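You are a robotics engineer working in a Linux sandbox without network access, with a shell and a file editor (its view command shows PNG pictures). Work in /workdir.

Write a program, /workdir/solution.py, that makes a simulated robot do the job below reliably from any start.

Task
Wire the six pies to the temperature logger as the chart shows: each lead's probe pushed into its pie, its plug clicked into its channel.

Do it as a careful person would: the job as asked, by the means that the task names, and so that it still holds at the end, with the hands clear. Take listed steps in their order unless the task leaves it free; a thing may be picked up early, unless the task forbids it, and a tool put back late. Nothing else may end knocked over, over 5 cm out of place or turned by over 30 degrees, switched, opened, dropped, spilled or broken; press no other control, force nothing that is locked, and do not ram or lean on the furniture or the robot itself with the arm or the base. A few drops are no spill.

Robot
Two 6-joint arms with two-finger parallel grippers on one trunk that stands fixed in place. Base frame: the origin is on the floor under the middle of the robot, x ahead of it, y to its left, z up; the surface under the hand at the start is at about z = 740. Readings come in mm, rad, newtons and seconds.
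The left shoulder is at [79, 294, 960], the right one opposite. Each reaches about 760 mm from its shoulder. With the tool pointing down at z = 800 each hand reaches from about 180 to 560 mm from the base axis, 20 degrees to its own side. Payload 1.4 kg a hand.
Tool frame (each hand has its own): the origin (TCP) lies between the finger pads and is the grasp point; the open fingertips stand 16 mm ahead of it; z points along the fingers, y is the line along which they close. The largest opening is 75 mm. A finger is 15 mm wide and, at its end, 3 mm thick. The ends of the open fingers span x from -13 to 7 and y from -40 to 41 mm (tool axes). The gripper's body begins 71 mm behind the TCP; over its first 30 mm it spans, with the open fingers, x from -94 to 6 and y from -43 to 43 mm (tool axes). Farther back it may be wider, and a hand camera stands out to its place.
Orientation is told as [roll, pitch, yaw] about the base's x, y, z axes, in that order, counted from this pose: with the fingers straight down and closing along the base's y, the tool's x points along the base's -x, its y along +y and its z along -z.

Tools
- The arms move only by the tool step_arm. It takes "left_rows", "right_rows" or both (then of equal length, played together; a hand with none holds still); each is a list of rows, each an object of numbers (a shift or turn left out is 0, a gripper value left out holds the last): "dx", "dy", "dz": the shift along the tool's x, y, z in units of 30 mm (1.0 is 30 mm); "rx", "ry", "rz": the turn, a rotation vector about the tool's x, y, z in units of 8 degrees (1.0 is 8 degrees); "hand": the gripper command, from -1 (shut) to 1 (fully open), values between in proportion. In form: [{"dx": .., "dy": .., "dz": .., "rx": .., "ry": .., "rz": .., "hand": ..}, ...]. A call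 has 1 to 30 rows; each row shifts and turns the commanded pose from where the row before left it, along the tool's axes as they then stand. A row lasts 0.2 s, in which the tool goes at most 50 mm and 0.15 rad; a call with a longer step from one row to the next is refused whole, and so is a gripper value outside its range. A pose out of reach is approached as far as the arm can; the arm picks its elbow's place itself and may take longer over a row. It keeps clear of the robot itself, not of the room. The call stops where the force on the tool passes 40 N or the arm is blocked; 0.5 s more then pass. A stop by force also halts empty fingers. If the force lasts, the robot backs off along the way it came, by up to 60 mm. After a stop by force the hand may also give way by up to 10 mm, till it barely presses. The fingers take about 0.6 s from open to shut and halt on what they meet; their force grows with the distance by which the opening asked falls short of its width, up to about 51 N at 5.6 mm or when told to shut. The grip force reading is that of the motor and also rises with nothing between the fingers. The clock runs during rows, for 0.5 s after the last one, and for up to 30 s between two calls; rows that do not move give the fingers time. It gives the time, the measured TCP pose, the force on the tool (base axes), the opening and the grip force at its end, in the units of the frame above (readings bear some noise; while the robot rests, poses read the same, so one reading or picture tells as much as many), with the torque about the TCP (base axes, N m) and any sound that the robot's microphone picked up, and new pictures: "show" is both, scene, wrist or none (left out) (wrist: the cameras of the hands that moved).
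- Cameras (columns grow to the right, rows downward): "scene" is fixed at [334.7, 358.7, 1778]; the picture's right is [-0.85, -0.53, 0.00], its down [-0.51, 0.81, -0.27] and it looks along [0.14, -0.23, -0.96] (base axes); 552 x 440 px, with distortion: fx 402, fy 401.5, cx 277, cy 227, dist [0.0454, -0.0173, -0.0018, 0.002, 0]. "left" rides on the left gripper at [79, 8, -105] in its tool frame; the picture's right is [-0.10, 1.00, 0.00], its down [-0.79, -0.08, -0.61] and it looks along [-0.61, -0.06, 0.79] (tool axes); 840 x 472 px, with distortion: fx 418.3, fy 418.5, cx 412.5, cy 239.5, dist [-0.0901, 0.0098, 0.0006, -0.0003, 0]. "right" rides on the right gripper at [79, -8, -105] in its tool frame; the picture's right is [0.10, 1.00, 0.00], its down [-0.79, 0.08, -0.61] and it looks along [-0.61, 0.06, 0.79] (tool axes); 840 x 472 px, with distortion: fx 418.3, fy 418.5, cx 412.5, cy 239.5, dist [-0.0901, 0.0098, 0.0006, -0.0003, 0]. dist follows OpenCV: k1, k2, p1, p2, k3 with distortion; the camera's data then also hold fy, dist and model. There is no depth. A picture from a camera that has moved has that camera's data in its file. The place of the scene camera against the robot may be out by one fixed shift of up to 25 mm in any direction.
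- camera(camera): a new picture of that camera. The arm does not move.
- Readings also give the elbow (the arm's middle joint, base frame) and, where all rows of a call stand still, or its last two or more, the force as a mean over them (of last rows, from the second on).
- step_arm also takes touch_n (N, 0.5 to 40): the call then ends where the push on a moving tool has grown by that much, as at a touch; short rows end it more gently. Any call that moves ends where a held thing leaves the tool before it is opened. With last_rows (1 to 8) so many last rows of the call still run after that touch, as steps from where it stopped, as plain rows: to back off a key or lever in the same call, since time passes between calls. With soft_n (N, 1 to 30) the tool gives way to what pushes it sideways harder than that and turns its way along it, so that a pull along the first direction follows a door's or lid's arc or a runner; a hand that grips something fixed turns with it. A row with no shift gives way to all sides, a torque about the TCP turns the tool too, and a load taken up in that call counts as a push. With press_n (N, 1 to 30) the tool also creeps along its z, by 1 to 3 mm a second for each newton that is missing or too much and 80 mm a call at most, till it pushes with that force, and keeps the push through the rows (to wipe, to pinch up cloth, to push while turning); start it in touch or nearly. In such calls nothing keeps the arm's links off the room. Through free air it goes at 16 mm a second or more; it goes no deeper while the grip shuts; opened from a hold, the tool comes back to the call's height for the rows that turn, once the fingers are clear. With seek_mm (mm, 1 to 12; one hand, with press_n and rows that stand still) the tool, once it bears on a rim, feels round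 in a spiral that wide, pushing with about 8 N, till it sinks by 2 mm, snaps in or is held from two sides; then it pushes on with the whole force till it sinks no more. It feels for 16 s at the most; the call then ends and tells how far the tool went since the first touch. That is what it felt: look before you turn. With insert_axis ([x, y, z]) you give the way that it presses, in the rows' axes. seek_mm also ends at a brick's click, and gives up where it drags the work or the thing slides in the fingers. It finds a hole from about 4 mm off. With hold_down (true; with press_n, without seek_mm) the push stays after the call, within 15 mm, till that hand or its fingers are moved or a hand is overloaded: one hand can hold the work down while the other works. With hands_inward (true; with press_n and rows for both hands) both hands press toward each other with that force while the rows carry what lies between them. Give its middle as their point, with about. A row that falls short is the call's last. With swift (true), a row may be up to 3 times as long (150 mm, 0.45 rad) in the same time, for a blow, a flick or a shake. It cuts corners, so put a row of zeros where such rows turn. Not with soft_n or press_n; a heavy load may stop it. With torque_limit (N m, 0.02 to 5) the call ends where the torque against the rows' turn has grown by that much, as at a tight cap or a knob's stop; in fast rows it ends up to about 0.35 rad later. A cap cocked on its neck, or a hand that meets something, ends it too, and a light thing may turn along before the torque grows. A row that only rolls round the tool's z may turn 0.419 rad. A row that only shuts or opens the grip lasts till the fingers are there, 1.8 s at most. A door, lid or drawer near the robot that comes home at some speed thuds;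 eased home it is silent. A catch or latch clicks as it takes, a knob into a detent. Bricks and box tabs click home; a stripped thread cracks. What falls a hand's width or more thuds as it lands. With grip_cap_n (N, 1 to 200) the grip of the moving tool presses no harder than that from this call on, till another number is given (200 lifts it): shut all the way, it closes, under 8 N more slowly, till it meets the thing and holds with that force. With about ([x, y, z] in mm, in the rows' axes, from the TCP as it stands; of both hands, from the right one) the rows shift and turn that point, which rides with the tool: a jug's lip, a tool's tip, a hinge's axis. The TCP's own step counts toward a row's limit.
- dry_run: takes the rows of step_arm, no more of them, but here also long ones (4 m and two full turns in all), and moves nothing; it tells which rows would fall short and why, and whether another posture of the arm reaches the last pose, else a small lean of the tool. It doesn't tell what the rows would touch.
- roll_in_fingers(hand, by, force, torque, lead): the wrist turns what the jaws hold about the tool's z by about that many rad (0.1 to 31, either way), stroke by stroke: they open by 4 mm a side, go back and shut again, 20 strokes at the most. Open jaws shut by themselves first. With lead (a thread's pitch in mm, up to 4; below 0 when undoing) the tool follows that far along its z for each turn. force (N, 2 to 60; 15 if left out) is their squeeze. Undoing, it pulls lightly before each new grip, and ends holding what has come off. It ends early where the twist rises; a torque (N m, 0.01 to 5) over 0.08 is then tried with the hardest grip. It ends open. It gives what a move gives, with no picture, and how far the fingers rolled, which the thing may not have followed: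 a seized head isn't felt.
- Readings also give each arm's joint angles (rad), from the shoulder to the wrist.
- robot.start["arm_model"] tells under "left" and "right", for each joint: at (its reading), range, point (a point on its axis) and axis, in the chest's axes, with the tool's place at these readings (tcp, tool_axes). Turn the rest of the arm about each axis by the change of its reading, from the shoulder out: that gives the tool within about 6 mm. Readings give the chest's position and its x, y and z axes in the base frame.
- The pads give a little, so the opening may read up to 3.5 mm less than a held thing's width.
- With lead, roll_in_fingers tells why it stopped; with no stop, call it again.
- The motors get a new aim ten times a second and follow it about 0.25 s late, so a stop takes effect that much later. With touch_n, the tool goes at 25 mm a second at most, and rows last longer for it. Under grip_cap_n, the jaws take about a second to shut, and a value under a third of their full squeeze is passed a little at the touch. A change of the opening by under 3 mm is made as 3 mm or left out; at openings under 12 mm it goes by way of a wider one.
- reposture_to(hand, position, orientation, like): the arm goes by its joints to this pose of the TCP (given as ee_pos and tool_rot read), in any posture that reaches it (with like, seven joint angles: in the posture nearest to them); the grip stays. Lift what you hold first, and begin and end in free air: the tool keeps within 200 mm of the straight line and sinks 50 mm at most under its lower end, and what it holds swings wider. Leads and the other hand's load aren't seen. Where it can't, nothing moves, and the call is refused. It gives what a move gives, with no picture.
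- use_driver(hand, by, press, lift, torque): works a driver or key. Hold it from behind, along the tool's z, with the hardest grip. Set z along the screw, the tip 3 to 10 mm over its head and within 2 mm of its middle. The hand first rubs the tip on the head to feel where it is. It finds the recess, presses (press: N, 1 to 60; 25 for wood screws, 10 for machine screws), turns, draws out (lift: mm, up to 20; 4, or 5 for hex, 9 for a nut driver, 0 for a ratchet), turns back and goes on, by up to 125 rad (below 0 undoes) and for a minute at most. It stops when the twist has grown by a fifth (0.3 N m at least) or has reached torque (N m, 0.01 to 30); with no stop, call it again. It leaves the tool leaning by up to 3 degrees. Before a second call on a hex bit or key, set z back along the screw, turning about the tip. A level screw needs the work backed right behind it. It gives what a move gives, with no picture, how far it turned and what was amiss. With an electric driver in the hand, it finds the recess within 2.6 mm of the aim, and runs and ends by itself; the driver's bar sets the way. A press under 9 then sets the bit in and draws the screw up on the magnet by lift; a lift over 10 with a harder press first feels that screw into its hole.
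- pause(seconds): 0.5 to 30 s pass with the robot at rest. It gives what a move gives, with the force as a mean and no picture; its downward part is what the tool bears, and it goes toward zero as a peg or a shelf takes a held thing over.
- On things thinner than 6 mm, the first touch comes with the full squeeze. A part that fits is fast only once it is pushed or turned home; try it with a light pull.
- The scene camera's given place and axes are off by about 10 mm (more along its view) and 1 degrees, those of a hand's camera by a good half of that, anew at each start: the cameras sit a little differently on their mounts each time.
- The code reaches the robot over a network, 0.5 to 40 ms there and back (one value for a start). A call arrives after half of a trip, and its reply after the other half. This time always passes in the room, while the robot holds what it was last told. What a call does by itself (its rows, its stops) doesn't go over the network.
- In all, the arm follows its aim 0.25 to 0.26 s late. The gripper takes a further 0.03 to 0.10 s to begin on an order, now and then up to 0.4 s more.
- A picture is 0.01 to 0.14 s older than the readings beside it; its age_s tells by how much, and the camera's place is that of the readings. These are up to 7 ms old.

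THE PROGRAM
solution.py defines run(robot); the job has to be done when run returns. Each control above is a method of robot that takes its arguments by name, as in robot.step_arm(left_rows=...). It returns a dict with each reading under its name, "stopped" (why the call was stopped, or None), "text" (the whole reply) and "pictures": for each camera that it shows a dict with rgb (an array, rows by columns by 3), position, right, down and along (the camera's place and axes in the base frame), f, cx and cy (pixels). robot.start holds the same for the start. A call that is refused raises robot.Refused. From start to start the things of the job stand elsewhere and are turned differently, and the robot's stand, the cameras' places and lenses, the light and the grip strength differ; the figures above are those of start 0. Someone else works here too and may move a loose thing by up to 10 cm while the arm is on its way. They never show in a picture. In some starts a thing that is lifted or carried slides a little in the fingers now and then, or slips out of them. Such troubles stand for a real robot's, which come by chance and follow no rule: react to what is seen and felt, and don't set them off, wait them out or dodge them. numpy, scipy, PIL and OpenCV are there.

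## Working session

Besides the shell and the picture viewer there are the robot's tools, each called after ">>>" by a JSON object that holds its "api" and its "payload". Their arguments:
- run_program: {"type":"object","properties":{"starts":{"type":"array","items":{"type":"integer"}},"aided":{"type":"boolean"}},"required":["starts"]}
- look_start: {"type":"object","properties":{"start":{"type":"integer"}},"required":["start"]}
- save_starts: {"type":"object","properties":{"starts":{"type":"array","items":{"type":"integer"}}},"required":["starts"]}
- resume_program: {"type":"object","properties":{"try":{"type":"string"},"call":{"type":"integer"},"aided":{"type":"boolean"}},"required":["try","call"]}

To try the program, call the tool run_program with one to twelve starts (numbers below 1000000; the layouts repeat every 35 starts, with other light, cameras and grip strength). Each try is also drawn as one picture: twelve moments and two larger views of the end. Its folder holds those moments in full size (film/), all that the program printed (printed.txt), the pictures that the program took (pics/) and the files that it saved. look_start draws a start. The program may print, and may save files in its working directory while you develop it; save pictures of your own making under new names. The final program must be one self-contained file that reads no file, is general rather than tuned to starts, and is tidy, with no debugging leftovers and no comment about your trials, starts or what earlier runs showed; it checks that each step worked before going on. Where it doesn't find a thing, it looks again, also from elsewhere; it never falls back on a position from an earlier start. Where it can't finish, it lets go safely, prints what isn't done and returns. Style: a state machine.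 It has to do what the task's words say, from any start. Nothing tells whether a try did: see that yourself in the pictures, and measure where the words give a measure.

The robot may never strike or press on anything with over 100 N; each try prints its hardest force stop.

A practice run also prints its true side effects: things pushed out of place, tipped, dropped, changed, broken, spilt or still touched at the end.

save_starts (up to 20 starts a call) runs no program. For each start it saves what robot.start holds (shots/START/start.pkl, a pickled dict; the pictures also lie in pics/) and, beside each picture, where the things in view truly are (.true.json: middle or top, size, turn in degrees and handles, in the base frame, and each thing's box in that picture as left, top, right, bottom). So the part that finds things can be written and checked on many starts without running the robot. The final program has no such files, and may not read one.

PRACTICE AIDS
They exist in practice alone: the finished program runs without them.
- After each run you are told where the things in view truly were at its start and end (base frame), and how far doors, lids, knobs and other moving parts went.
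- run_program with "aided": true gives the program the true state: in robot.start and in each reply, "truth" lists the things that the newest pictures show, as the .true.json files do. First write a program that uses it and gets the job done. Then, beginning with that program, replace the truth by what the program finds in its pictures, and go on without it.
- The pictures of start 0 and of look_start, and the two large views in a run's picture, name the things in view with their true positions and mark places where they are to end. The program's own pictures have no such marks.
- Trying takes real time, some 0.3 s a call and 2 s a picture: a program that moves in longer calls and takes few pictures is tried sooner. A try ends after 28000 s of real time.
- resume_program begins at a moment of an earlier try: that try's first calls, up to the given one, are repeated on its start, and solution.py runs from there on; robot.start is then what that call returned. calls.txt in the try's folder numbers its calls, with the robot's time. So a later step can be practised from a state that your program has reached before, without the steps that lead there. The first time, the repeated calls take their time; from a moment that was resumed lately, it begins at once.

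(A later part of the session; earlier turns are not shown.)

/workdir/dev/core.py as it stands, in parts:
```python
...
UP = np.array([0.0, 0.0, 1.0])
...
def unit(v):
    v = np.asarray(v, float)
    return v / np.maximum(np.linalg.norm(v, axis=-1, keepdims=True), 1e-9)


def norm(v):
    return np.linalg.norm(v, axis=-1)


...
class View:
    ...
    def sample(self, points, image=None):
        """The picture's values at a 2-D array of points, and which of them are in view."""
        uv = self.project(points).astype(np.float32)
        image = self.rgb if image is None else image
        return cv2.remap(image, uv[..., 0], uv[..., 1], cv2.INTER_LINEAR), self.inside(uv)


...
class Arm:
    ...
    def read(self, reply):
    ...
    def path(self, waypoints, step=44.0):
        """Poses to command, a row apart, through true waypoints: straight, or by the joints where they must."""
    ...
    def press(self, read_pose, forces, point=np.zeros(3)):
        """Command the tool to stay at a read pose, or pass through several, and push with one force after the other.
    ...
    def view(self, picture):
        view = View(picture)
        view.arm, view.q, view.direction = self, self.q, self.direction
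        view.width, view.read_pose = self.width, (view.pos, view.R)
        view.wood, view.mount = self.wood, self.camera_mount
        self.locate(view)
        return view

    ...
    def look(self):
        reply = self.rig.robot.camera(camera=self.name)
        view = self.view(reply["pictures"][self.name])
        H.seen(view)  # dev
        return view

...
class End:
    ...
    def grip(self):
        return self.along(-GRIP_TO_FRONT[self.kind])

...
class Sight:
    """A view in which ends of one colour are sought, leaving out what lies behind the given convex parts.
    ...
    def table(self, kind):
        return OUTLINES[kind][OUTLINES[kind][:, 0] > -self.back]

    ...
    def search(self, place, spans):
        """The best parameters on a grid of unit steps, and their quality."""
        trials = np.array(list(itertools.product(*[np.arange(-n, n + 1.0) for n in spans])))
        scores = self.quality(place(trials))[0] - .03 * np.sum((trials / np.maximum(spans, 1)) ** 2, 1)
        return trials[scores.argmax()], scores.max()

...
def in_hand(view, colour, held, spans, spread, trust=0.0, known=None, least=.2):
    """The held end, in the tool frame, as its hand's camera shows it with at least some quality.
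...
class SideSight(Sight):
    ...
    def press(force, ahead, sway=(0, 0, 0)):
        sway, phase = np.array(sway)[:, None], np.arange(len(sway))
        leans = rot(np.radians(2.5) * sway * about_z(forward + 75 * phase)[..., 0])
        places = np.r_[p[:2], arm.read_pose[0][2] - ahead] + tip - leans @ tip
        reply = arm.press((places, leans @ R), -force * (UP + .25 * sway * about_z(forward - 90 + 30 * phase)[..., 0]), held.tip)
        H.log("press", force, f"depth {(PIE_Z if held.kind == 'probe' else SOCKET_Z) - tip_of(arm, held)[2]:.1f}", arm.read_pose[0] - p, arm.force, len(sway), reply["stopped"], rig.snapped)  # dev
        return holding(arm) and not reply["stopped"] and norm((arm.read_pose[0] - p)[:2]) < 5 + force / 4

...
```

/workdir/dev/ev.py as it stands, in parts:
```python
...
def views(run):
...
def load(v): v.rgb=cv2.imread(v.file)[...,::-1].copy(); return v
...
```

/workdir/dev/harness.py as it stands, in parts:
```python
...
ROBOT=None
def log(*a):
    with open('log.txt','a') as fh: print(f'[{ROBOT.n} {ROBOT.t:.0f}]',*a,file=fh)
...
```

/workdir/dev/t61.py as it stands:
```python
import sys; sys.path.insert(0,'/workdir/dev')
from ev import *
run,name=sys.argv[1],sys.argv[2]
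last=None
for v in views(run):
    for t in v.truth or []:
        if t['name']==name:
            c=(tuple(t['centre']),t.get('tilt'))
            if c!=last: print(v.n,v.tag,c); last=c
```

View /workdir/tmp/m.png

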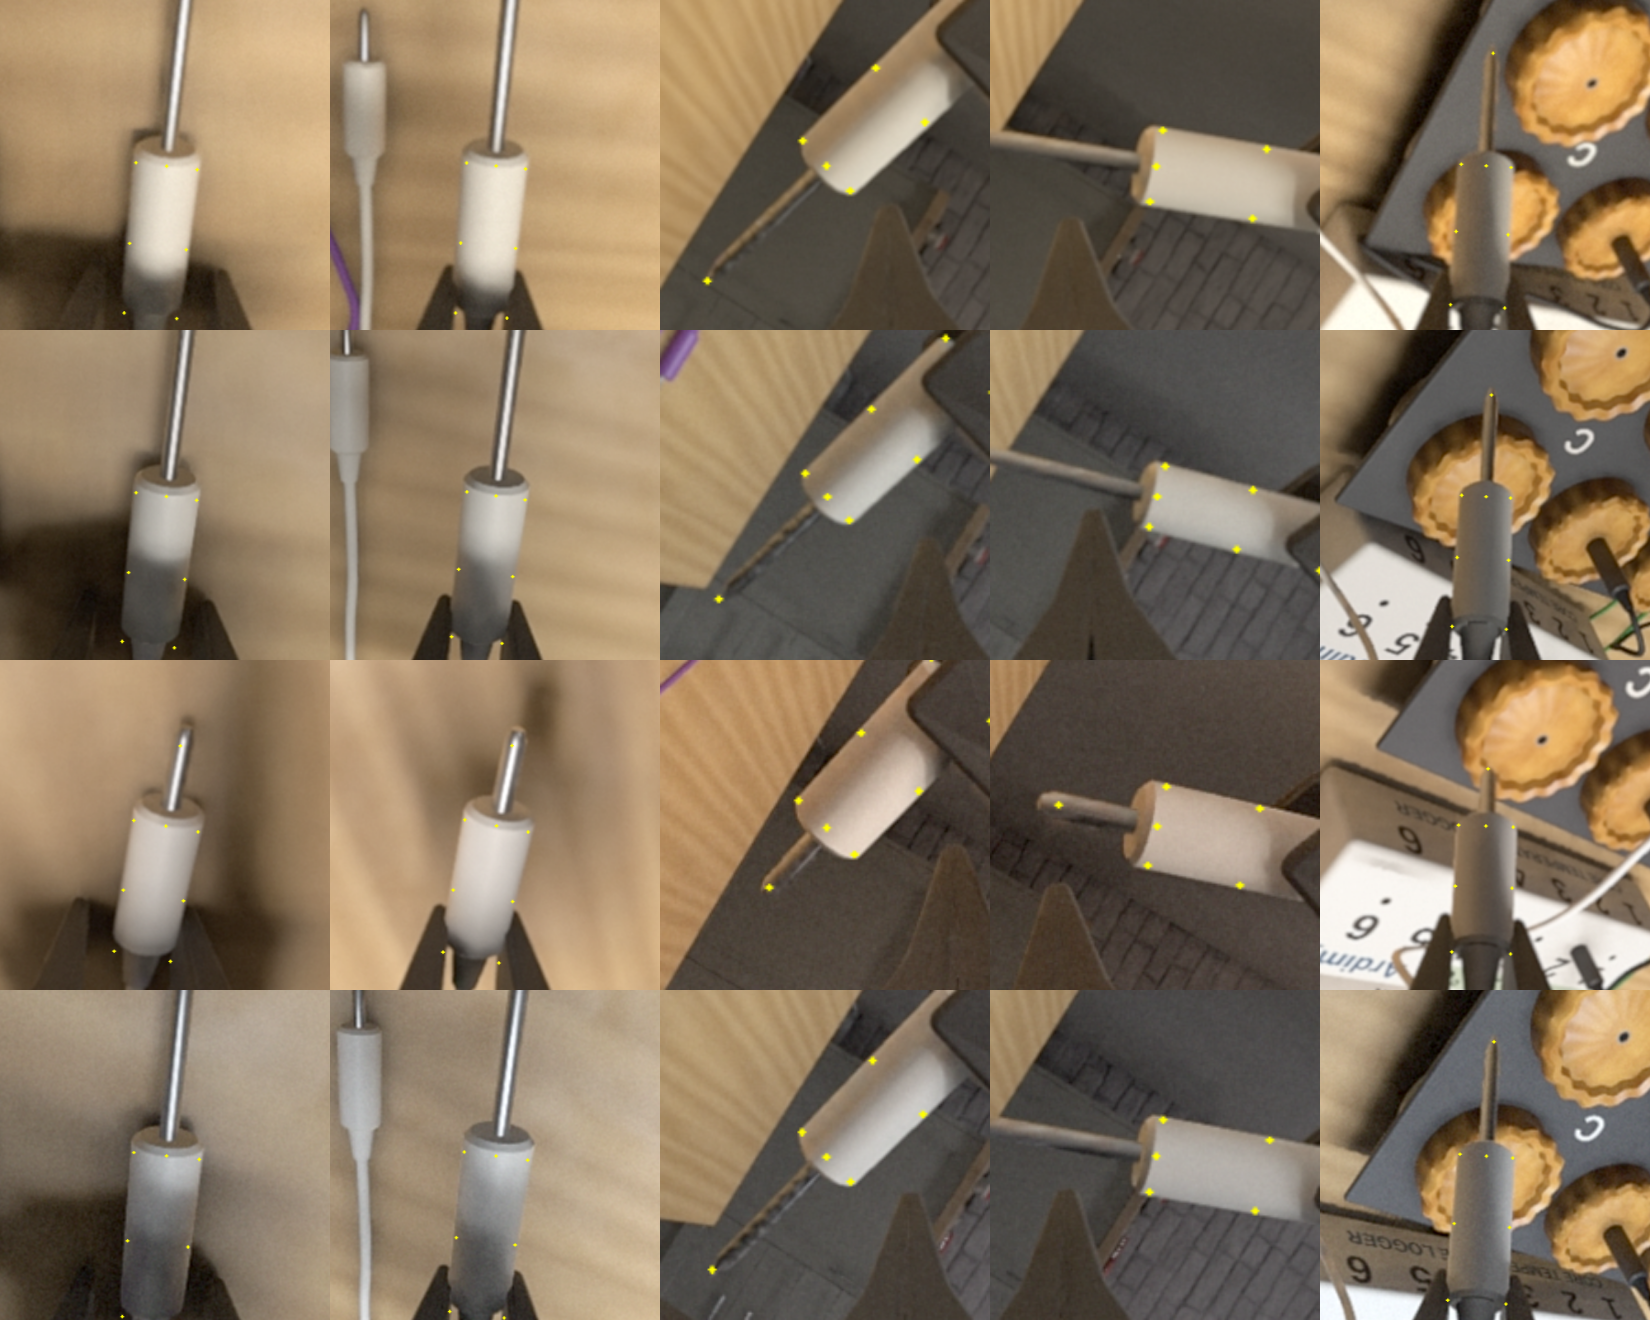

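```bash
cd /workdir; cat > dev/t62.py <<'E'
import re,glob,sys,numpy as np,collections
G=collections.defaultdict(list)
for f in sorted(sum((glob.glob(f'runs/{r}_*/log.txt') for r in sys.argv[1:]),[])):
    tag='';x0=None
    for l in open(f):
        if 'STATE' in l: tag=l.split()[3]
        m=re.search(r'in hand \[(.*?)\] swing ([\d.]+).*q([\d.]+)',l)
        if m and tag.endswith('lift'): x0=float(m[1].split()[0]); q0=float(m[3])
        if m and tag.endswith('swing'): G[tag[:-6]].append((x0,float(m[1].split()[0]),float(m[1].split()[2]),q0,float(m[3])))
for k,v in sorted(G.items()):
    v=np.array(v); print(f'{k:14}',len(v),*[np.percentile(v[:,i],[0,10,50,90,100]).round(1) for i in (0,1,2)],np.percentile(v[:,3],[0,50]).round(2),np.percentile(v[:,4],[0,50]).round(2))
E
python3 dev/t62.py 040 046; cat dev/ev.py
```

```text
black_plug     24 [-3.4 -1.9 -0.2  1.4  2.3] [-1.5 -0.7  0.7  2.2  3.1] [ 6.1  6.9  8.8 10.3 11.2] [0.55 0.72] [0.66 0.74]
black_probe    24 [-3.1 -2.4 -1.   0.6  0.7] [-2.6 -1.6 -0.   1.1  1.5] [ 8.5  8.7  9.4 11.6 13.3] [0.7  0.84] [0.63 0.74]
blue_plug      24 [-4.3 -3.7  0.2  1.3  2.9] [-2.4 -0.3  0.9  2.2  2.9] [ 7.   7.7  9.2 10.7 11.3] [0.54 0.72] [0.58 0.65]
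blue_probe     25 [-4.6 -3.5 -1.4  1.2  4. ] [-3.9 -2.1 -0.6  1.6  4.1] [ 7.5  8.5  9.7 11.2 12.6] [0.52 0.7 ] [0.53 0.69]
green_plug     24 [-1.3 -1.  -0.2  1.1  1.5] [-2.7 -1.2  0.   1.5  2.6] [ 8.9  9.3 10.3 12.3 15.8] [0.65 0.77] [0.67 0.76]
green_probe    24 [-2.6 -1.9 -1.  -0.   3.5] [-3.7 -2.2 -0.8  0.3  2.5] [ 8.7  9.  10.  11.  13.4] [0.64 0.72] [0.69 0.78]
purple_plug    24 [-3.7 -2.4 -0.5  0.5  0.7] [-1.4 -0.7  0.   1.1  1.7] [ 7.6  8.5  9.8 10.8 11.7] [0.48 0.64] [0.55 0.64]
purple_probe   24 [-5.4 -3.2 -0.6  0.3  2.1] [-3.9 -1.3  0.4  1.6  2.9] [ 7.1  7.9  9.4 10.2 10.8] [0.62 0.68] [0.58 0.66]
red_plug       24 [-1.8 -1.6 -0.4  0.8  3. ] [-2.6 -1.5  0.6  2.2  3. ] [ 5.6  6.7  9.2 10.5 11.2] [0.67 0.8 ] [0.63 0.68]
red_probe      24 [-2.1 -1.5  0.1  0.7  1.7] [-0.4  0.2  1.   2.2  5. ] [ 6.5  7.5  8.8 10.6 11.4] [0.65 0.75] [0.61 0.74]
white_plug     23 [-2.7 -2.1 -0.8  1.4  3.8] [0.5 1.1 2.4 4.1 4.9] [ 6.6  7.7  9.9 10.7 11.5] [0.52 0.63] [0.44 0.52]
white_probe    25 [-4.6 -3.4 -1.3  0.4  1. ] [-0.7  0.4  2.8  5.1  5.7] [ 6.7  8.   9.9 10.3 11.2] [0.35 0.59] [0.45 0.52]
import sys,time,pickle,glob,json; sys.path.insert(0,'dev')
from core import *
import harness as H
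np.set_printoptions(precision=1,suppress=True,linewidth=200)
def views(run):
    out=[]; fh=open(f'runs/{run}/views.pkl','rb')
    files={f:np.array(json.load(open(f))['position']) for f in glob.glob(f'runs/{run}/pics/*t.json')}
    used=set()
    while 1:
        try: v=pickle.load(fh)
        except EOFError: break
        c=[f for f in sorted(files) if f.endswith(v.arm+'.json') and f not in used and norm(files[f]-v.read_pose[0])<.2]
        if not c: continue
        used.add(c[0]); v.file=c[0][:-4]+'png'; out.append(v)
    return out
def load(v): v.rgb=cv2.imread(v.file)[...,::-1].copy(); return v
def truths(vs):
    T={}
    for v in vs:
        for t in v.truth or []:
            if t['name'].endswith(('plug','probe')):
                c,k=t['name'].split(); ax=-about_z(t['yaw']+90)[:,0]
                if ax[0]>0: ax=-ax
                T.setdefault((c,k),End(k,np.array(t['centre'])+ax*(11 if k=='plug' else 6),ax))
    return T
class FakeRig(Rig):
    def __init__(s,v): s.tin,s.logger=v.tin,v.logger
def one(run):
    vs=views(run); T=truths(vs); rows=[]
    for v in vs:
        if v.tag not in('over','close','hover') and not(run.startswith('012') and v.n in(65,67,69,71)and v.tin is not None and v.width>20): continue
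        load(v); furn=[placed(box_corners(lo,hi),pose,0) for pose,lo,hi in FakeRig(v).boxes()[:3]]
        for c in COL[v.arm]:
            if (c,'plug') not in T or (c,'probe') not in T: continue
            s=Sight(v,c,furn+own_hand(v)); mid=(T[c,'plug'].middle+T[c,'probe'].middle)/2
            es=lying_ends(s,('plug','probe'),(380,mid[1]),(210,220))
            for k in('plug','probe'):
                t=T[c,k]; pts=t.along(np.linspace(-45,PIN_LENGTH[k]+8,9))[None]+np.array([[[0,14,0]],[[0,-14,0]]])
                sh,se=v.sample(pts,s.shown); vis=(sh*se).mean()
                near=[e for e in es if norm(e.middle-t.middle)<27 and all(norm(e.middle-t.middle)<=norm(e.middle-T[c,j].middle)+14 for j in('plug','probe'))]
                e=min(near,key=lambda e:(e.kind!=k,-e.score)) if near else None
                if e is not None: e.used=True
                st='miss' if e is None else 'ok' if e.kind==k and e.axis@t.axis>.9 else 'flip' if e.kind==k else 'kind'
                rows.append((run,v.n,v.tag,c,k,st,vis,e,v))
            for e in es:
                if not hasattr(e,'used'): rows.append((run,v.n,v.tag,c,e.kind,'false',1,e,v))
    return rows
COL={'left':('green','blue','red'),'right':('black','white')}
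if __name__=='__main__':
    from multiprocessing import Pool
    if len(sys.argv)>1: COL={'left':(),'right':('black','white')}
    rows=sum(Pool(2).map(one,[r.split('/')[-1] for r in sorted(glob.glob('runs/013*'))+['runs/012_start0']]),[])
    from collections import Counter
    for c in('green','blue','red','black','white'):
        r=[x for x in rows if x[3]==c and x[6]>.95]
        if r: print(c,dict(Counter((x[5],bool(x[7] and x[7].sure)) for x in r)),'ok score pct',np.percentile([x[7].score for x in r if x[5]=='ok'],[0,5,50]).round(2).tolist(),'q',np.percentile([x[7].quality for x in r if x[5]=='ok'],[0,5,50]).round(2).tolist())
    bad=[x for x in rows if x[5]!='ok' and (x[6]>.95 and x[5]=='miss' or x[7] and x[7].sure)]
    ims=[]
    for x in bad[:36]:
        e=x[7] or truths(views(x[0]))[x[3],x[4]]
        im=H.draw(x[8],[e],None,55,2); cv2.putText(im,f'{x[0][-1]}.{x[1]} {x[3]} {x[4]} {x[5]}',(2,14),0,.5,(255,255,255),1)
        if x[7]: cv2.putText(im,f's{e.score:.2f} q{e.quality:.2f} f{e.filled:.2f} l{e.lead:.2f}',(2,212),0,.42,(255,255,255),1)
        ims.append(im)
    print(len(bad))
    while len(ims)%6: ims.append(ims[0]*0)
    if ims: cv2.imwrite('tmp/m.png',np.vstack([np.hstack(ims[i:i+6]) for i in range(0,len(ims),6)]))
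```

```bash
cd /workdir; cat > dev/t63.py <<'E'
import sys,re; sys.path.insert(0,'/workdir/dev')
from ev import *
import core
def outline(self, end):
    along, across, bulge, out_along, out_across, weight = self.table(end.kind).T[..., None]
    axis = end.axis[:, None]
    points = end.front[:, None] + along * axis
    rays=unit(points - self.view.pos)
    sideways = np.cross(rays, axis)
    near=(along==0)&np.isin(np.abs(across),MODE)&(np.sum(rays*axis,-1,keepdims=True)<0)
    bulge=np.where(near,-bulge,bulge)
    sine = np.clip(norm(sideways), .35, 1)[..., None]
    points = points + (bulge * np.sqrt(1 - sine ** 2) * axis + across * sideways) / sine
    shown, seen = self.view.sample(points, self.shown)
    return points, (out_along * axis + out_across * sideways) / sine, weight[:, 0] * shown * seen
Sight.outline=outline
H.log=lambda *a:None; H.draw=lambda *a,**k:None
def one(run):
    global MODE
    vs={v.n:v for v in views(run)}; out=[]; tag=''
    for l in open(f'runs/{run}/log.txt'):
        if 'STATE' in l: tag=l.split()[3]; n0=int(l.split()[0][1:])
        m=re.search(r'in hand \[(.*?)\] swing ([\d.]+).*q([\d.]+)',l)
        if not m or not tag.startswith('white'): continue
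        if tag.endswith('lift'):
            job=pickle.load(open(f'runs/{run}/ck/{n0}_{tag}.pkl','rb')); v=load(vs[int(l.split()[0][1:])]); row=[]
            for MODE in ((),(3.5,),(2.8,4.2),(2.8,3.5,4.2)):
                h=job.held; e=in_hand(v,'white',h,(6, 0, 1, 0, 1), (9, 2, 2, .5, 2), known=unit(np.cross(h.axis, [0, 1, 0])),least=0)
                row+=[e.grip[0],e.quality]
        if tag.endswith('swing'): out.append(row+[float(m[1].split()[0]),'plug' in tag])
    return out
from multiprocessing import Pool
R=np.array(sum(Pool(2).map(one,[r[5:] for r in sorted(glob.glob('runs/04[06]_*'))]),[]))
np.set_printoptions(precision=2)
for k in range(4): print(k,np.percentile(R[:,8]-R[:,2*k],[0,5,25,50,75,95,100]),np.percentile(R[:,2*k+1],[0,10,50]))
E
python3 dev/t63.py
```

```text
0 [-0.28  0.99  2.52  3.55  4.96  5.45  6.12] [0.35 0.48 0.62]
1 [-0.2   0.15  1.29  2.22  2.96  5.13  5.28] [0.33 0.44 0.56]
2 [-2.25 -1.46 -0.31  0.67  1.66  2.16  2.86] [0.32 0.48 0.61]
3 [-2.27 -1.54 -0.82  0.11  1.23  1.83  2.73] [0.35 0.5  0.66]
```

```bash
cd /workdir; python3 dev/t61.py 040_start467 "blue probe" | tail -6; awk '/blue_probe_enter/{f=1} f{print} /blue_plug_seek/{exit}' runs/040_start467/log.txt | cut -c1-160 | grep -v "nudge\|as before"; cat > dev/t64.py <<'E'
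import re,glob,sys,numpy as np,ast
R=[]
for f in sorted(sum((glob.glob(f'runs/{r}_*/log.txt') for r in sys.argv[1:]),[])):
    tag=''
    for l in open(f):
        if 'STATE' in l: tag=l.split()[3]
        m=re.search(r'holes (\d+) (\{.*\})',l)
        if m and tag.endswith('hover'):
            d=ast.literal_eval(m[2]); k=int(m[1])
            if k not in d or np.hypot(*d[k])>7: print(f[5:17],l.split()[0],tag,k,d)
E
python3 dev/t64.py 040 046
```

```text
731 blue_probe_enter ((483.0, 121.0, 828.0), 1)
736 blue_probe_enter ((483.0, 121.0, 827.0), 1)
766 blue_probe_release ((484.0, 120.0, 801.0), 1)
987 red_plug_enter ((484.0, 120.0, 801.0), 0)
992 red_plug_enter ((483.0, 120.0, 801.0), 0)
1018 red_plug_release ((484.0, 120.0, 801.0), 0)
[720 652] STATE blue_probe_enter cpu35
[722 654] in hand [-0.4 -0.1  8.8] swing 36.2 skew -0.5 farther 3.4 q0.48 gain0.01 seen0.83 w10.2 needle 1.00
[722 654] holes 0 {}
[726 657] in hand [ 0.4 -0.1  9. ] swing 37.0 skew -0.6 farther 1.5 q0.50 gain0.01 seen0.81 w10.2 needle 1.00
[726 657] holes 0 {}
[726 657] touch 0 miss -5.0 -0.0 seen False depth -0.1 by reading [-5.7 -0.9 -0.1] [-2.2  0.8  1.5]
[726 657] brush True -0.1
[731 664] in hand [ 0.1 -0.1  9. ] swing 34.7 skew -0.9 farther 3.1 q0.54 gain0.01 seen0.82 w10.2 needle 1.00
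[731 664] holes 0 {}
[731 664] touch 1 miss 0.0 0.0 seen False depth 1.3 by reading [ 1.9 -0.4  1.3] [-0.2 -0.7  0.2]
[731 664] brush True 1.3
[736 671] in hand [ 0.8 -0.1  9.1] swing 33.0 skew -0.8 farther 0.5 q0.54 gain-0.01 seen0.79 w10.2 needle 1.00
[736 671] holes 0 {}
[736 671] touch 2 miss 0.0 0.0 seen False depth 2.9 by reading [2.3 1.3 2.9] [-2.1  1.7  0.2]
[738 674] stir 7.5 [ 0.3  1.4 -5. ] [ 3.4 -3.1 -1.4]
[740 675] sink 12.5 [ 0.1 -0.2  4. ]
[742 676] caught 2.5 [1.2 2.2 0.8] [-1.3 -2.2  1.4]
[744 677] caught 5.9 [-0.8 -3.4  0.9] [1.2 2.2 2.5]
[746 678] STATE blue_probe_push cpu35
[748 679] press 8 depth 17.5 [-0.5  0.3 -5.2] [ 0.2 -0.8  4.2] None False
[750 680] press 12 depth 20.1 [-1.1  0.  -7.8] [ 0.9 -1.1 10.9] None False
[752 681] press 16 depth 31.1 [ -2.2   0.2 -19. ] [ 2.3 -0.6 11.6] None False
[754 682] press 20 depth 36.2 [ -4.9   1.4 -24.2] [ 0.5 -0.2 18.1] None True
[756 683] press 24 depth 42.4 [ -6.2   2.1 -30.5] [-0.8 -0.7 25.6] None True
[758 685] press 10.0 depth 34.1 [  0.   -0.9 -21.6] [-2.   0.6 16.6] None True
[760 686] press 4 depth 31.7 [  0.8  -0.9 -19.4] [-1.4  0.   3.4] None True
[761 687] STATE blue_probe_release cpu35
[766 692] STATE choose cpu36 [484.0, 120.0, 801.0] 1
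[766 692] STATE blue_plug_seek cpu36
040_start455 [616 green_plug_hover 6 {10: [3.1, 8.0]}
040_start455 [701 green_probe_hover 4 {0: [0.2, 1.6]}
040_start455 [788 blue_probe_hover 0 {}
040_start455 [793 blue_probe_hover 0 {}
040_start455 [947 red_probe_hover 3 {}
040_start455 [952 red_probe_hover 3 {}
040_start459 [659 green_plug_hover 6 {}
040_start461 [106 black_probe_hover 1 {0: [0.9, 5.0], 3: [-0.4, 4.3]}
040_start461 [273 white_probe_hover 5 {0: [1.0, -1.7], 2: [0.2, -1.8], 3: [0.8, -1.8], 4: [0.5, -1.8]}
040_start461 [420 purple_plug_hover 11 {10: [4.2, 9.3], 11: [4.4, 7.6]}
040_start461 [664 green_probe_hover 4 {0: [-0.5, 1.9]}
040_start465 [718 blue_probe_hover 0 {}
040_start465 [723 blue_probe_hover 0 {}
040_start467 [252 white_probe_hover 5 {0: [-2.1, -3.3], 2: [-1.8, -1.4], 3: [-1.4, -3.2], 4: [-1.3, -2.2]}
040_start467 [486 purple_probe_hover 2 {0: [-1.6, -1.9], 3: [-1.0, -2.8]}
040_start467 [638 green_probe_hover 4 {0: [-1.1, 0.5]}
040_start467 [715 blue_probe_hover 0 {}
040_start467 [720 blue_probe_hover 0 {}
040_start467 [897 red_probe_hover 3 {}
040_start467 [902 red_probe_hover 3 {}
040_start468 [318 white_plug_hover 9 {6: [0.3, -0.6]}
040_start468 [713 blue_probe_hover 0 {}
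040_start468 [718 blue_probe_hover 0 {}
040_start468 [804 blue_plug_hover 10 {}
040_start468 [809 blue_plug_hover 10 {}
040_start468 [984 red_plug_hover 8 {}
040_start474 [273 white_probe_hover 5 {2: [-1.4, 0.0], 3: [-1.3, -0.9], 4: [-1.1, -0.6]}
040_start474 [569 purple_probe_hover 2 {0: [-0.0, 1.5], 3: [-0.4, 1.1]}
040_start474 [654 green_plug_hover 6 {6: [-8.8, -0.9], 8: [-6.7, -0.3], 10: [-4.6, 0.7]}
040_start474 [721 green_probe_hover 4 {}
040_start474 [726 green_probe_hover 4 {}
040_start474 [851 blue_probe_hover 0 {}
040_start474 [856 blue_probe_hover 0 {}
040_start474 [935 blue_plug_hover 10 {}
040_start474 [1012 red_probe_hover 3 {}
040_start474 [1017 red_probe_hover 3 {}
040_start474 [1094 red_plug_hover 8 {}
040_start474 [1160 red_plug_hover 8 {}
040_start477 [1145 blue_plug_hover 10 {}
040_start477 [1150 blue_plug_hover 10 {}
040_start477 [1312 red_plug_hover 8 {}
040_start477 [1317 red_plug_hover 8 {}
040_start483 [260 white_probe_hover 5 {3: [0.4, 1.4], 4: [0.5, 0.8]}
040_start483 [477 purple_probe_hover 2 {0: [-0.6, 0.9], 3: [-0.8, 0.5], 4: [-0.5, 0.3]}
040_start486 [258 white_probe_hover 5 {0: [-0.8, -0.3], 2: [-0.6, 0.2], 3: [-0.7, -0.4], 4: [-0.5, -0.2]}
040_start487 [903 green_probe_hover 4 {}
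040_start487 [908 green_probe_hover 4 {}
040_start487 [988 blue_probe_hover 0 {}
040_start487 [993 blue_probe_hover 0 {}
040_start487 [1155 red_probe_hover 3 {}
040_start487 [1160 red_probe_hover 3 {}
040_start489 [708 blue_probe_hover 0 {}
040_start489 [713 blue_probe_hover 0 {}
040_start489 [1016 red_plug_hover 8 {}
040_start489 [1021 red_plug_hover 8 {}
046_start491 [103 black_probe_hover 1 {0: [-1.2, -0.0], 3: [-1.2, -0.2]}
046_start491 [262 white_probe_hover 5 {2: [-0.7, -0.2], 3: [-0.9, -0.6], 4: [-0.6, -0.7]}
046_start491 [494 purple_probe_hover 2 {0: [-0.6, -1.4], 3: [-0.5, -1.7], 4: [-0.2, -1.3]}
046_start491 [729 blue_probe_hover 0 {}
046_start491 [734 blue_probe_hover 0 {}
046_start491 [817 blue_plug_hover 10 {}
046_start491 [905 red_probe_hover 3 {}
046_start491 [910 red_probe_hover 3 {}
046_start492 [661 green_probe_hover 4 {}
046_start492 [733 blue_probe_hover 0 {}
046_start492 [738 blue_probe_hover 0 {}
046_start493 [192 black_plug_hover 7 {6: [-3.2, -3.4], 7: [-8.7, -2.6]}
046_start493 [996 red_probe_hover 3 {3: [-8.1, 3.8]}
046_start494 [635 green_plug_hover 6 {10: [-7.3, -3.8]}
046_start497 [273 white_probe_hover 5 {3: [-4.9, -2.6], 4: [8.4, -0.4]}
046_start497 [827 green_probe_hover 4 {5: [-2.4, 0.4]}
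046_start497 [907 blue_probe_hover 0 {}
046_start497 [912 blue_probe_hover 0 {}
046_start497 [1001 blue_plug_hover 10 {8: [-1.7, 2.4]}
046_start508 [269 white_probe_hover 5 {0: [-1.7, -1.8]}
046_start508 [502 purple_probe_hover 2 {0: [-1.0, 1.2], 3: [-1.1, 1.1]}
046_start508 [672 green_probe_hover 4 {}
046_start508 [881 blue_plug_hover 10 {}
046_start508 [1103 red_plug_hover 8 {}
046_start508 [1108 red_plug_hover 8 {}
046_start511 [285 white_probe_hover 5 {0: [1.4, 2.8], 3: [0.7, 2.2], 4: [0.7, 1.3]}
046_start511 [517 purple_probe_hover 2 {0: [-1.8, 1.5], 3: [-1.7, 1.0]}
046_start511 [1013 red_plug_hover 8 {}
046_start511 [1018 red_plug_hover 8 {}
046_start512 [577 purple_probe_hover 2 {0: [-0.9, 0.8], 3: [-0.9, 0.6], 4: [-0.8, 0.7]}
046_start512 [737 green_probe_hover 4 {}
046_start512 [742 green_probe_hover 4 {}
046_start512 [831 blue_probe_hover 0 {}
046_start512 [836 blue_probe_hover 0 {}
046_start512 [996 red_probe_hover 3 {}
046_start512 [1001 red_probe_hover 3 {}
046_start512 [1082 red_plug_hover 8 {}
046_start516 [190 black_plug_hover 7 {6: [-0.5, -2.1]}
046_start516 [270 white_probe_hover 5 {0: [-2.1, -2.6], 2: [-1.9, -1.1], 3: [-1.4, -2.6], 4: [-1.3, -1.9]}
046_start516 [506 purple_probe_hover 2 {0: [0.1, -1.5]}
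046_start516 [584 green_plug_hover 6 {8: [-2.7, 0.1], 10: [-3.1, 1.0]}
046_start516 [739 blue_probe_hover 0 {}
046_start516 [744 blue_probe_hover 0 {}
046_start516 [901 red_probe_hover 3 {}
046_start516 [906 red_probe_hover 3 {}
046_start519 [103 black_probe_hover 1 {0: [1.1, 2.1], 3: [0.5, 1.4]}
046_start519 [255 white_probe_hover 5 {0: [0.2, -0.5]}
046_start519 [496 purple_probe_hover 2 {0: [-0.6, -2.2], 3: [-0.2, -2.7]}
046_start522 [105 black_probe_hover 1 {0: [1.0, 0.6], 3: [0.7, 0.0]}
046_start522 [177 black_plug_hover 7 {6: [-2.2, -3.0]}
046_start522 [274 white_probe_hover 5 {0: [1.9, -0.4], 2: [1.3, -1.1], 3: [1.6, -0.5], 4: [1.4, -1.0]}
046_start522 [494 purple_probe_hover 2 {0: [0.9, 1.7], 3: [0.3, 0.8]}
```

```bash
cd /workdir; python3 - <<'E'
import cv2,numpy as np,glob,re
fs=[f'runs/040_start467/dbg/{n:04d}_touch.png' for n in (726,731,736)]
for f in sorted(glob.glob('runs/04[06]_*/log.txt')):
    L=open(f).read().split('\n')
    for i,l in enumerate(L):
        if 'brush True' in l and '467' not in f:
            n=int(l.split()[0][1:]); nx=[int(x.split()[0][1:]) for x in L[i+1:i+8] if ' touch ' in x][:1]
            print(f[5:17],l,nx)
            fs+=[f[:-7]+f'dbg/{k:04d}_touch.png' for k in [n]+nx]
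fs=list(dict.fromkeys(fs))[:20]
ims=[]
for f in fs:
    im=cv2.resize(cv2.imread(f)[:400,60:460],(310,310)); cv2.putText(im,f[14:17]+' '+f[22:26],(2,16),0,.55,(0,255,255),1); ims.append(im)
while len(ims)%5: ims.append(ims[0]*0)
cv2.imwrite('tmp/m.png',np.vstack([np.hstack(ims[i:i+5]) for i in range(0,len(ims),5)]))
E
```

```text
040_start459 [573 516] brush True 0.0 [578]
040_start459 [670 601] brush True 0.0 [675]
040_start459 [822 736] brush True 0.0 [827]
040_start459 [827 743] brush True -0.3 [832]
040_start465 [736 649] brush True 2.9 [741]
040_start468 [731 651] brush True 3.5 [736]
040_start468 [1000 887] brush True -0.2 [1005]
040_start474 [1171 1062] brush True 0.1 [1176]
040_start486 [637 571] brush True 0.0 [642]
040_start486 [642 578] brush True 0.0 [647]
040_start486 [1033 934] brush True 0.0 [1038]
040_start487 [750 677] brush True 0.0 [755]
040_start487 [999 902] brush True 0.0 [1004]
040_start489 [480 444] brush True 0.0 [485]
040_start489 [719 658] brush True -0.2 [724]
040_start489 [724 666] brush True 0.1 [729]
040_start489 [968 883] brush True 0.5 [973]
040_start489 [973 890] brush True 0.6 [978]
040_start489 [1027 942] brush True 1.5 [1032]
046_start492 [589 532] brush True 0.0 [594]
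046_start492 [594 539] brush True 4.3 [599]
046_start492 [821 740] brush True 6.6 [826]
046_start492 [826 747] brush True 3.5 [831]
046_start492 [980 888] brush True 0.0 [985]
046_start493 [1095 1044] brush True 1.0 [1100]
046_start494 [567 520] brush True 0.0 [572]
046_start494 [796 724] brush True 0.0 [801]
046_start494 [801 731] brush True 5.3 [806]
046_start494 [884 804] brush True 0.0 [889]
046_start497 [918 970] brush True -0.7 [923]
046_start497 [923 978] brush True -0.9 [928]
046_start497 [1173 1209] brush True 3.3 [1178]
046_start501 [803 772] brush True 0.0 [808]
046_start501 [808 779] brush True -0.3 [813]
046_start508 [835 768] brush True -0.9 [840]
046_start508 [840 775] brush True 0.8 [845]
046_start508 [1114 1042] brush True -0.0 [1119]
046_start511 [523 487] brush True 0.0 [528]
046_start511 [822 754] brush True 0.0 [827]
046_start512 [1152 1049] brush True 1.0 [1157]
046_start512 [1157 1056] brush True 4.3 [1162]
046_start516 [512 454] brush True 0.0 [517]
046_start516 [993 875] brush True -0.5 [998]
046_start519 [817 761] brush True 0.2 [822]
046_start519 [822 768] brush True 0.8 [827]
046_start519 [975 906] brush True 0.0 [980]
046_start519 [980 913] brush True 0.0 [985]
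046_start522 [500 466] brush True 0.0 [505]
046_start522 [803 744] brush True 1.7 [808]
046_start522 [808 751] brush True 2.1 [813]
```

View /workdir/tmp/m.png

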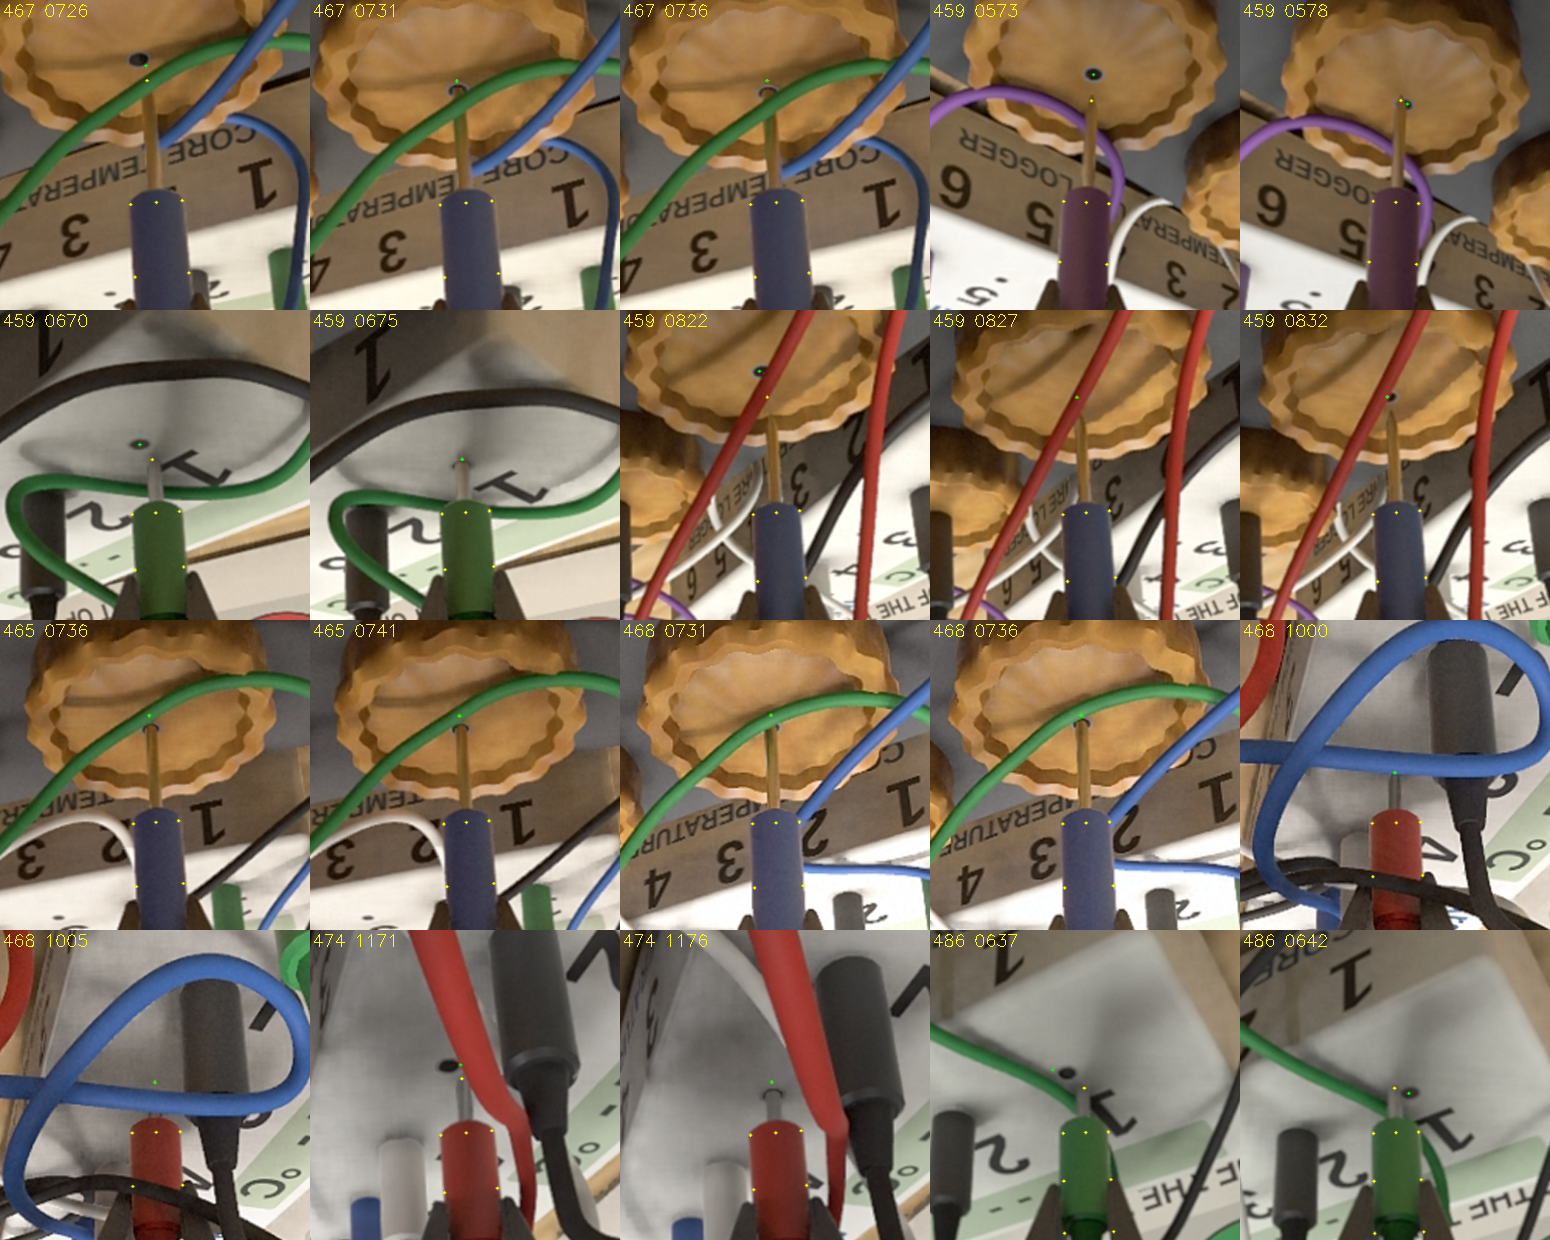

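```bash
cd /workdir; ls runs/046_start519/ck | grep release | sort -n | head -4; cat > solution.py <<'E'
import sys,os,glob,re; sys.path.insert(0,'/workdir/dev')
from core import *
import harness as H
def run(robot):
    st=re.search(r'start(\d+)',os.getcwd())[1]
    best=min(glob.glob(f'/workdir/runs/04[06]_start{st}/ck/*_release.pkl'),key=lambda f:abs(H.pickle.load(open(f,'rb')).rig.robot.t-robot.start['t']))
    job=H.load(best.split('runs/')[1],robot); arm,held,t=job.arm,job.held,job.task
    p,R=arm.read_pose
    for f in (0,2,3,4,5,6,8,10,12,15):
        r=arm.press((p,R),[f*UP]*3,held.tip); arm.look(); tr=H.ROBOT.truth.get(f'{t.colour} {t.kind}')
        print(f,arm.read_pose[0]-p,arm.force,tr['centre'],tr.get('tilt'),[l for l in r['text'].split('\n') if 'heard' in l])
        if arm.read_pose[0][2]-p[2]>14: break
E
```

```text
142_black_probe_release.pkl
212_black_plug_release.pkl
287_white_probe_release.pkl
377_white_plug_release.pkl
```

>>> {"api": "resume_program", "payload": {"try": "046_start519", "call": 377, "aided": true}}

```text
start 519: the program ran to its end; ended at 374 s after 29 calls; force stops 1, the hardest at 40 N; side effects: lg white lead plug is still touched; picture: runs/047_start519/film.png
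truly, at the start (base frame, mm): red lead middle [426.0, 396.0, 743.0]; red probe middle [299.0, 439.0, 746.0], turned -100.0 degrees; red plug middle [298.0, 401.0, 746.0], turned -100.0 degrees; blue lead middle [439.0, 287.0, 743.0]; blue probe middle [319.0, 346.0, 746.0], turned -108.0 degrees; blue plug middle [313.0, 308.0, 746.0], turned -108.0 degrees; green lead middle [471.0, 193.0, 744.0]; green probe middle [362.0, 253.0, 746.0], turned -115.0 degrees; green plug middle [351.0, 215.0, 746.0], turned -115.0 degrees; black lead middle [457.0, -177.0, 743.0]; black probe middle [327.0, -142.0, 746.0], turned -97.0 degrees; black plug middle [329.0, -180.0, 746.0], turned -97.0 degrees; white lead middle [330.0, -322.0, 743.0]; white probe middle [215.0, -252.0, 746.0], turned -113.0 degrees; white plug middle [206.0, -289.0, 746.0], turned -113.0 degrees; purple lead middle [425.0, -331.0, 743.0]
truly, at the end (base frame, mm): red lead middle [426.0, 396.0, 743.0]; red probe middle [299.0, 439.0, 746.0], turned -100.0 degrees; red plug middle [298.0, 401.0, 746.0], turned -100.0 degrees; blue lead middle [439.0, 287.0, 743.0]; blue probe middle [319.0, 346.0, 746.0], turned -108.0 degrees; blue plug middle [313.0, 308.0, 746.0], turned -108.0 degrees; green lead middle [471.0, 193.0, 744.0]; green probe middle [362.0, 253.0, 746.0], turned -115.0 degrees; green plug middle [351.0, 215.0, 746.0], turned -115.0 degrees; black lead middle [378.0, 116.0, 836.0]; black probe middle [331.0, 18.0, 798.0], turned -27.0 degrees; black plug middle [427.0, 73.0, 809.0], turned -1.0 degrees; white lead middle [364.0, -20.0, 818.0]; white probe middle [246.0, -62.0, 798.0], turned -14.0 degrees; white plug middle [429.0, 1.0, 813.0], turned -38.0 degrees; purple lead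 middle [425.0, -330.0, 743.0]
0 [-0.2 -0.2  0. ] [0.1 0.  1.3] [429.0, 0.0, 809.0] 2 []
2 [-0.3  0.3  0.3] [ 0.8  1.9 -1.1] [429.0, 0.0, 809.0] 2 []
3 [-0.1  0.7  0.3] [-0.6  0.3 -0.8] [429.0, 0.0, 809.0] 2 []
4 [0.1 0.6 0.6] [ 0.5  0.8 -2.2] [429.0, 0.0, 809.0] 2 []
5 [-0.2  1.2  0.8] [ 0.4  0.  -4.3] [429.0, 0.0, 809.0] 2 []
6 [-0.2  0.9  1.2] [ 0.4  0.8 -7.1] [429.0, 0.0, 809.0] 2 []
8 [0.1 1.1 1.7] [-0.1 -0.2 -6.9] [429.0, 0.0, 809.0] 2 []
10 [0.6 1.2 2.3] [ 1.2  0.3 -8.4] [429.0, 0.0, 810.0] 2 []
12 [0.3 2.  2.8] [  1.4   0.7 -10.8] [429.0, 0.0, 810.0] 2 []
15 [0.1 3.4 6.2] [  0.8   0.3 -12.7] [429.0, 1.0, 813.0] 1 []
```

```bash
cd /workdir; sed -i 's/^    p,R=arm.read_pose/    arm.stay(3,opening=20); arm.stay(opening=0,grip_cap_n=FULL_GRIP); arm.relax(); p,R=arm.read_pose/; s/for f in (0,2,3,4,5,6,8,10,12,15)/for f in (0,4,8,12)/; s/r=arm.press((p,R),\[f\*UP\]\*3,held.tip)/r=arm.press((p,R),f*UP+np.r_[np.full(12,3),0,0][:,None]*about_z(60*np.arange(14))[...,0],held.tip)/' solution.py; tail -6 solution.py
```

```text
    job=H.load(best.split('runs/')[1],robot); arm,held,t=job.arm,job.held,job.task
    arm.stay(3,opening=20); arm.stay(opening=0,grip_cap_n=FULL_GRIP); arm.relax(); p,R=arm.read_pose
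    for f in (0,4,8,12):
        r=arm.press((p,R),f*UP+np.r_[np.full(12,3),0,0][:,None]*about_z(60*np.arange(14))[...,0],held.tip); arm.look(); tr=H.ROBOT.truth.get(f'{t.colour} {t.kind}')
        print(f,arm.read_pose[0]-p,arm.force,tr['centre'],tr.get('tilt'),[l for l in r['text'].split('\n') if 'heard' in l])
        if arm.read_pose[0][2]-p[2]>14: break
```

>>> {"api": "resume_program", "payload": {"try": "046_start519", "call": 377, "aided": true}}

```text
start 519: the program ran to its end; ended at 380 s after 15 calls; force stops 0; side effects: lg white lead plug is still touched; picture: runs/048_start519/film.png
truly, at the start (base frame, mm): red lead middle [426.0, 396.0, 743.0]; red probe middle [299.0, 439.0, 746.0], turned -100.0 degrees; red plug middle [298.0, 401.0, 746.0], turned -100.0 degrees; blue lead middle [439.0, 287.0, 743.0]; blue probe middle [319.0, 346.0, 746.0], turned -108.0 degrees; blue plug middle [313.0, 308.0, 746.0], turned -108.0 degrees; green lead middle [471.0, 193.0, 744.0]; green probe middle [362.0, 253.0, 746.0], turned -115.0 degrees; green plug middle [351.0, 215.0, 746.0], turned -115.0 degrees; black lead middle [457.0, -177.0, 743.0]; black probe middle [327.0, -142.0, 746.0], turned -97.0 degrees; black plug middle [329.0, -180.0, 746.0], turned -97.0 degrees; white lead middle [330.0, -322.0, 743.0]; white probe middle [215.0, -252.0, 746.0], turned -113.0 degrees; white plug middle [206.0, -289.0, 746.0], turned -113.0 degrees; purple lead middle [425.0, -331.0, 743.0]
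truly, at the end (base frame, mm): red lead middle [426.0, 396.0, 743.0]; red probe middle [299.0, 439.0, 746.0], turned -100.0 degrees; red plug middle [298.0, 401.0, 746.0], turned -100.0 degrees; blue lead middle [439.0, 287.0, 743.0]; blue probe middle [319.0, 346.0, 746.0], turned -108.0 degrees; blue plug middle [313.0, 308.0, 746.0], turned -108.0 degrees; green lead middle [471.0, 193.0, 744.0]; green probe middle [362.0, 253.0, 746.0], turned -115.0 degrees; green plug middle [351.0, 215.0, 746.0], turned -115.0 degrees; black lead middle [377.0, 116.0, 836.0]; black probe middle [331.0, 18.0, 798.0], turned -26.0 degrees; black plug middle [425.0, 72.0, 809.0], turned -1.0 degrees; white lead middle [363.0, -21.0, 817.0]; white probe middle [246.0, -62.0, 798.0], turned -15.0 degrees; white plug middle [427.0, 0.0, 812.0], turned -38.0 degrees; purple lead middle [425.0, -330.0, 743.0]
0 [-0.1  0.   0.1] [1.1 0.7 0.6] [429.0, 0.0, 809.0] 1 []
4 [0.  0.8 0.9] [ 0.6 -0.2 -2.8] [429.0, 0.0, 809.0] 1 []
8 [-0.1  1.6  2. ] [-0.3 -0.6 -9.3] [429.0, 0.0, 810.0] 1 []
12 [-1.4  2.7  5. ] [ -0.8  -2.  -10.9] [427.0, 0.0, 812.0] 1 []
```

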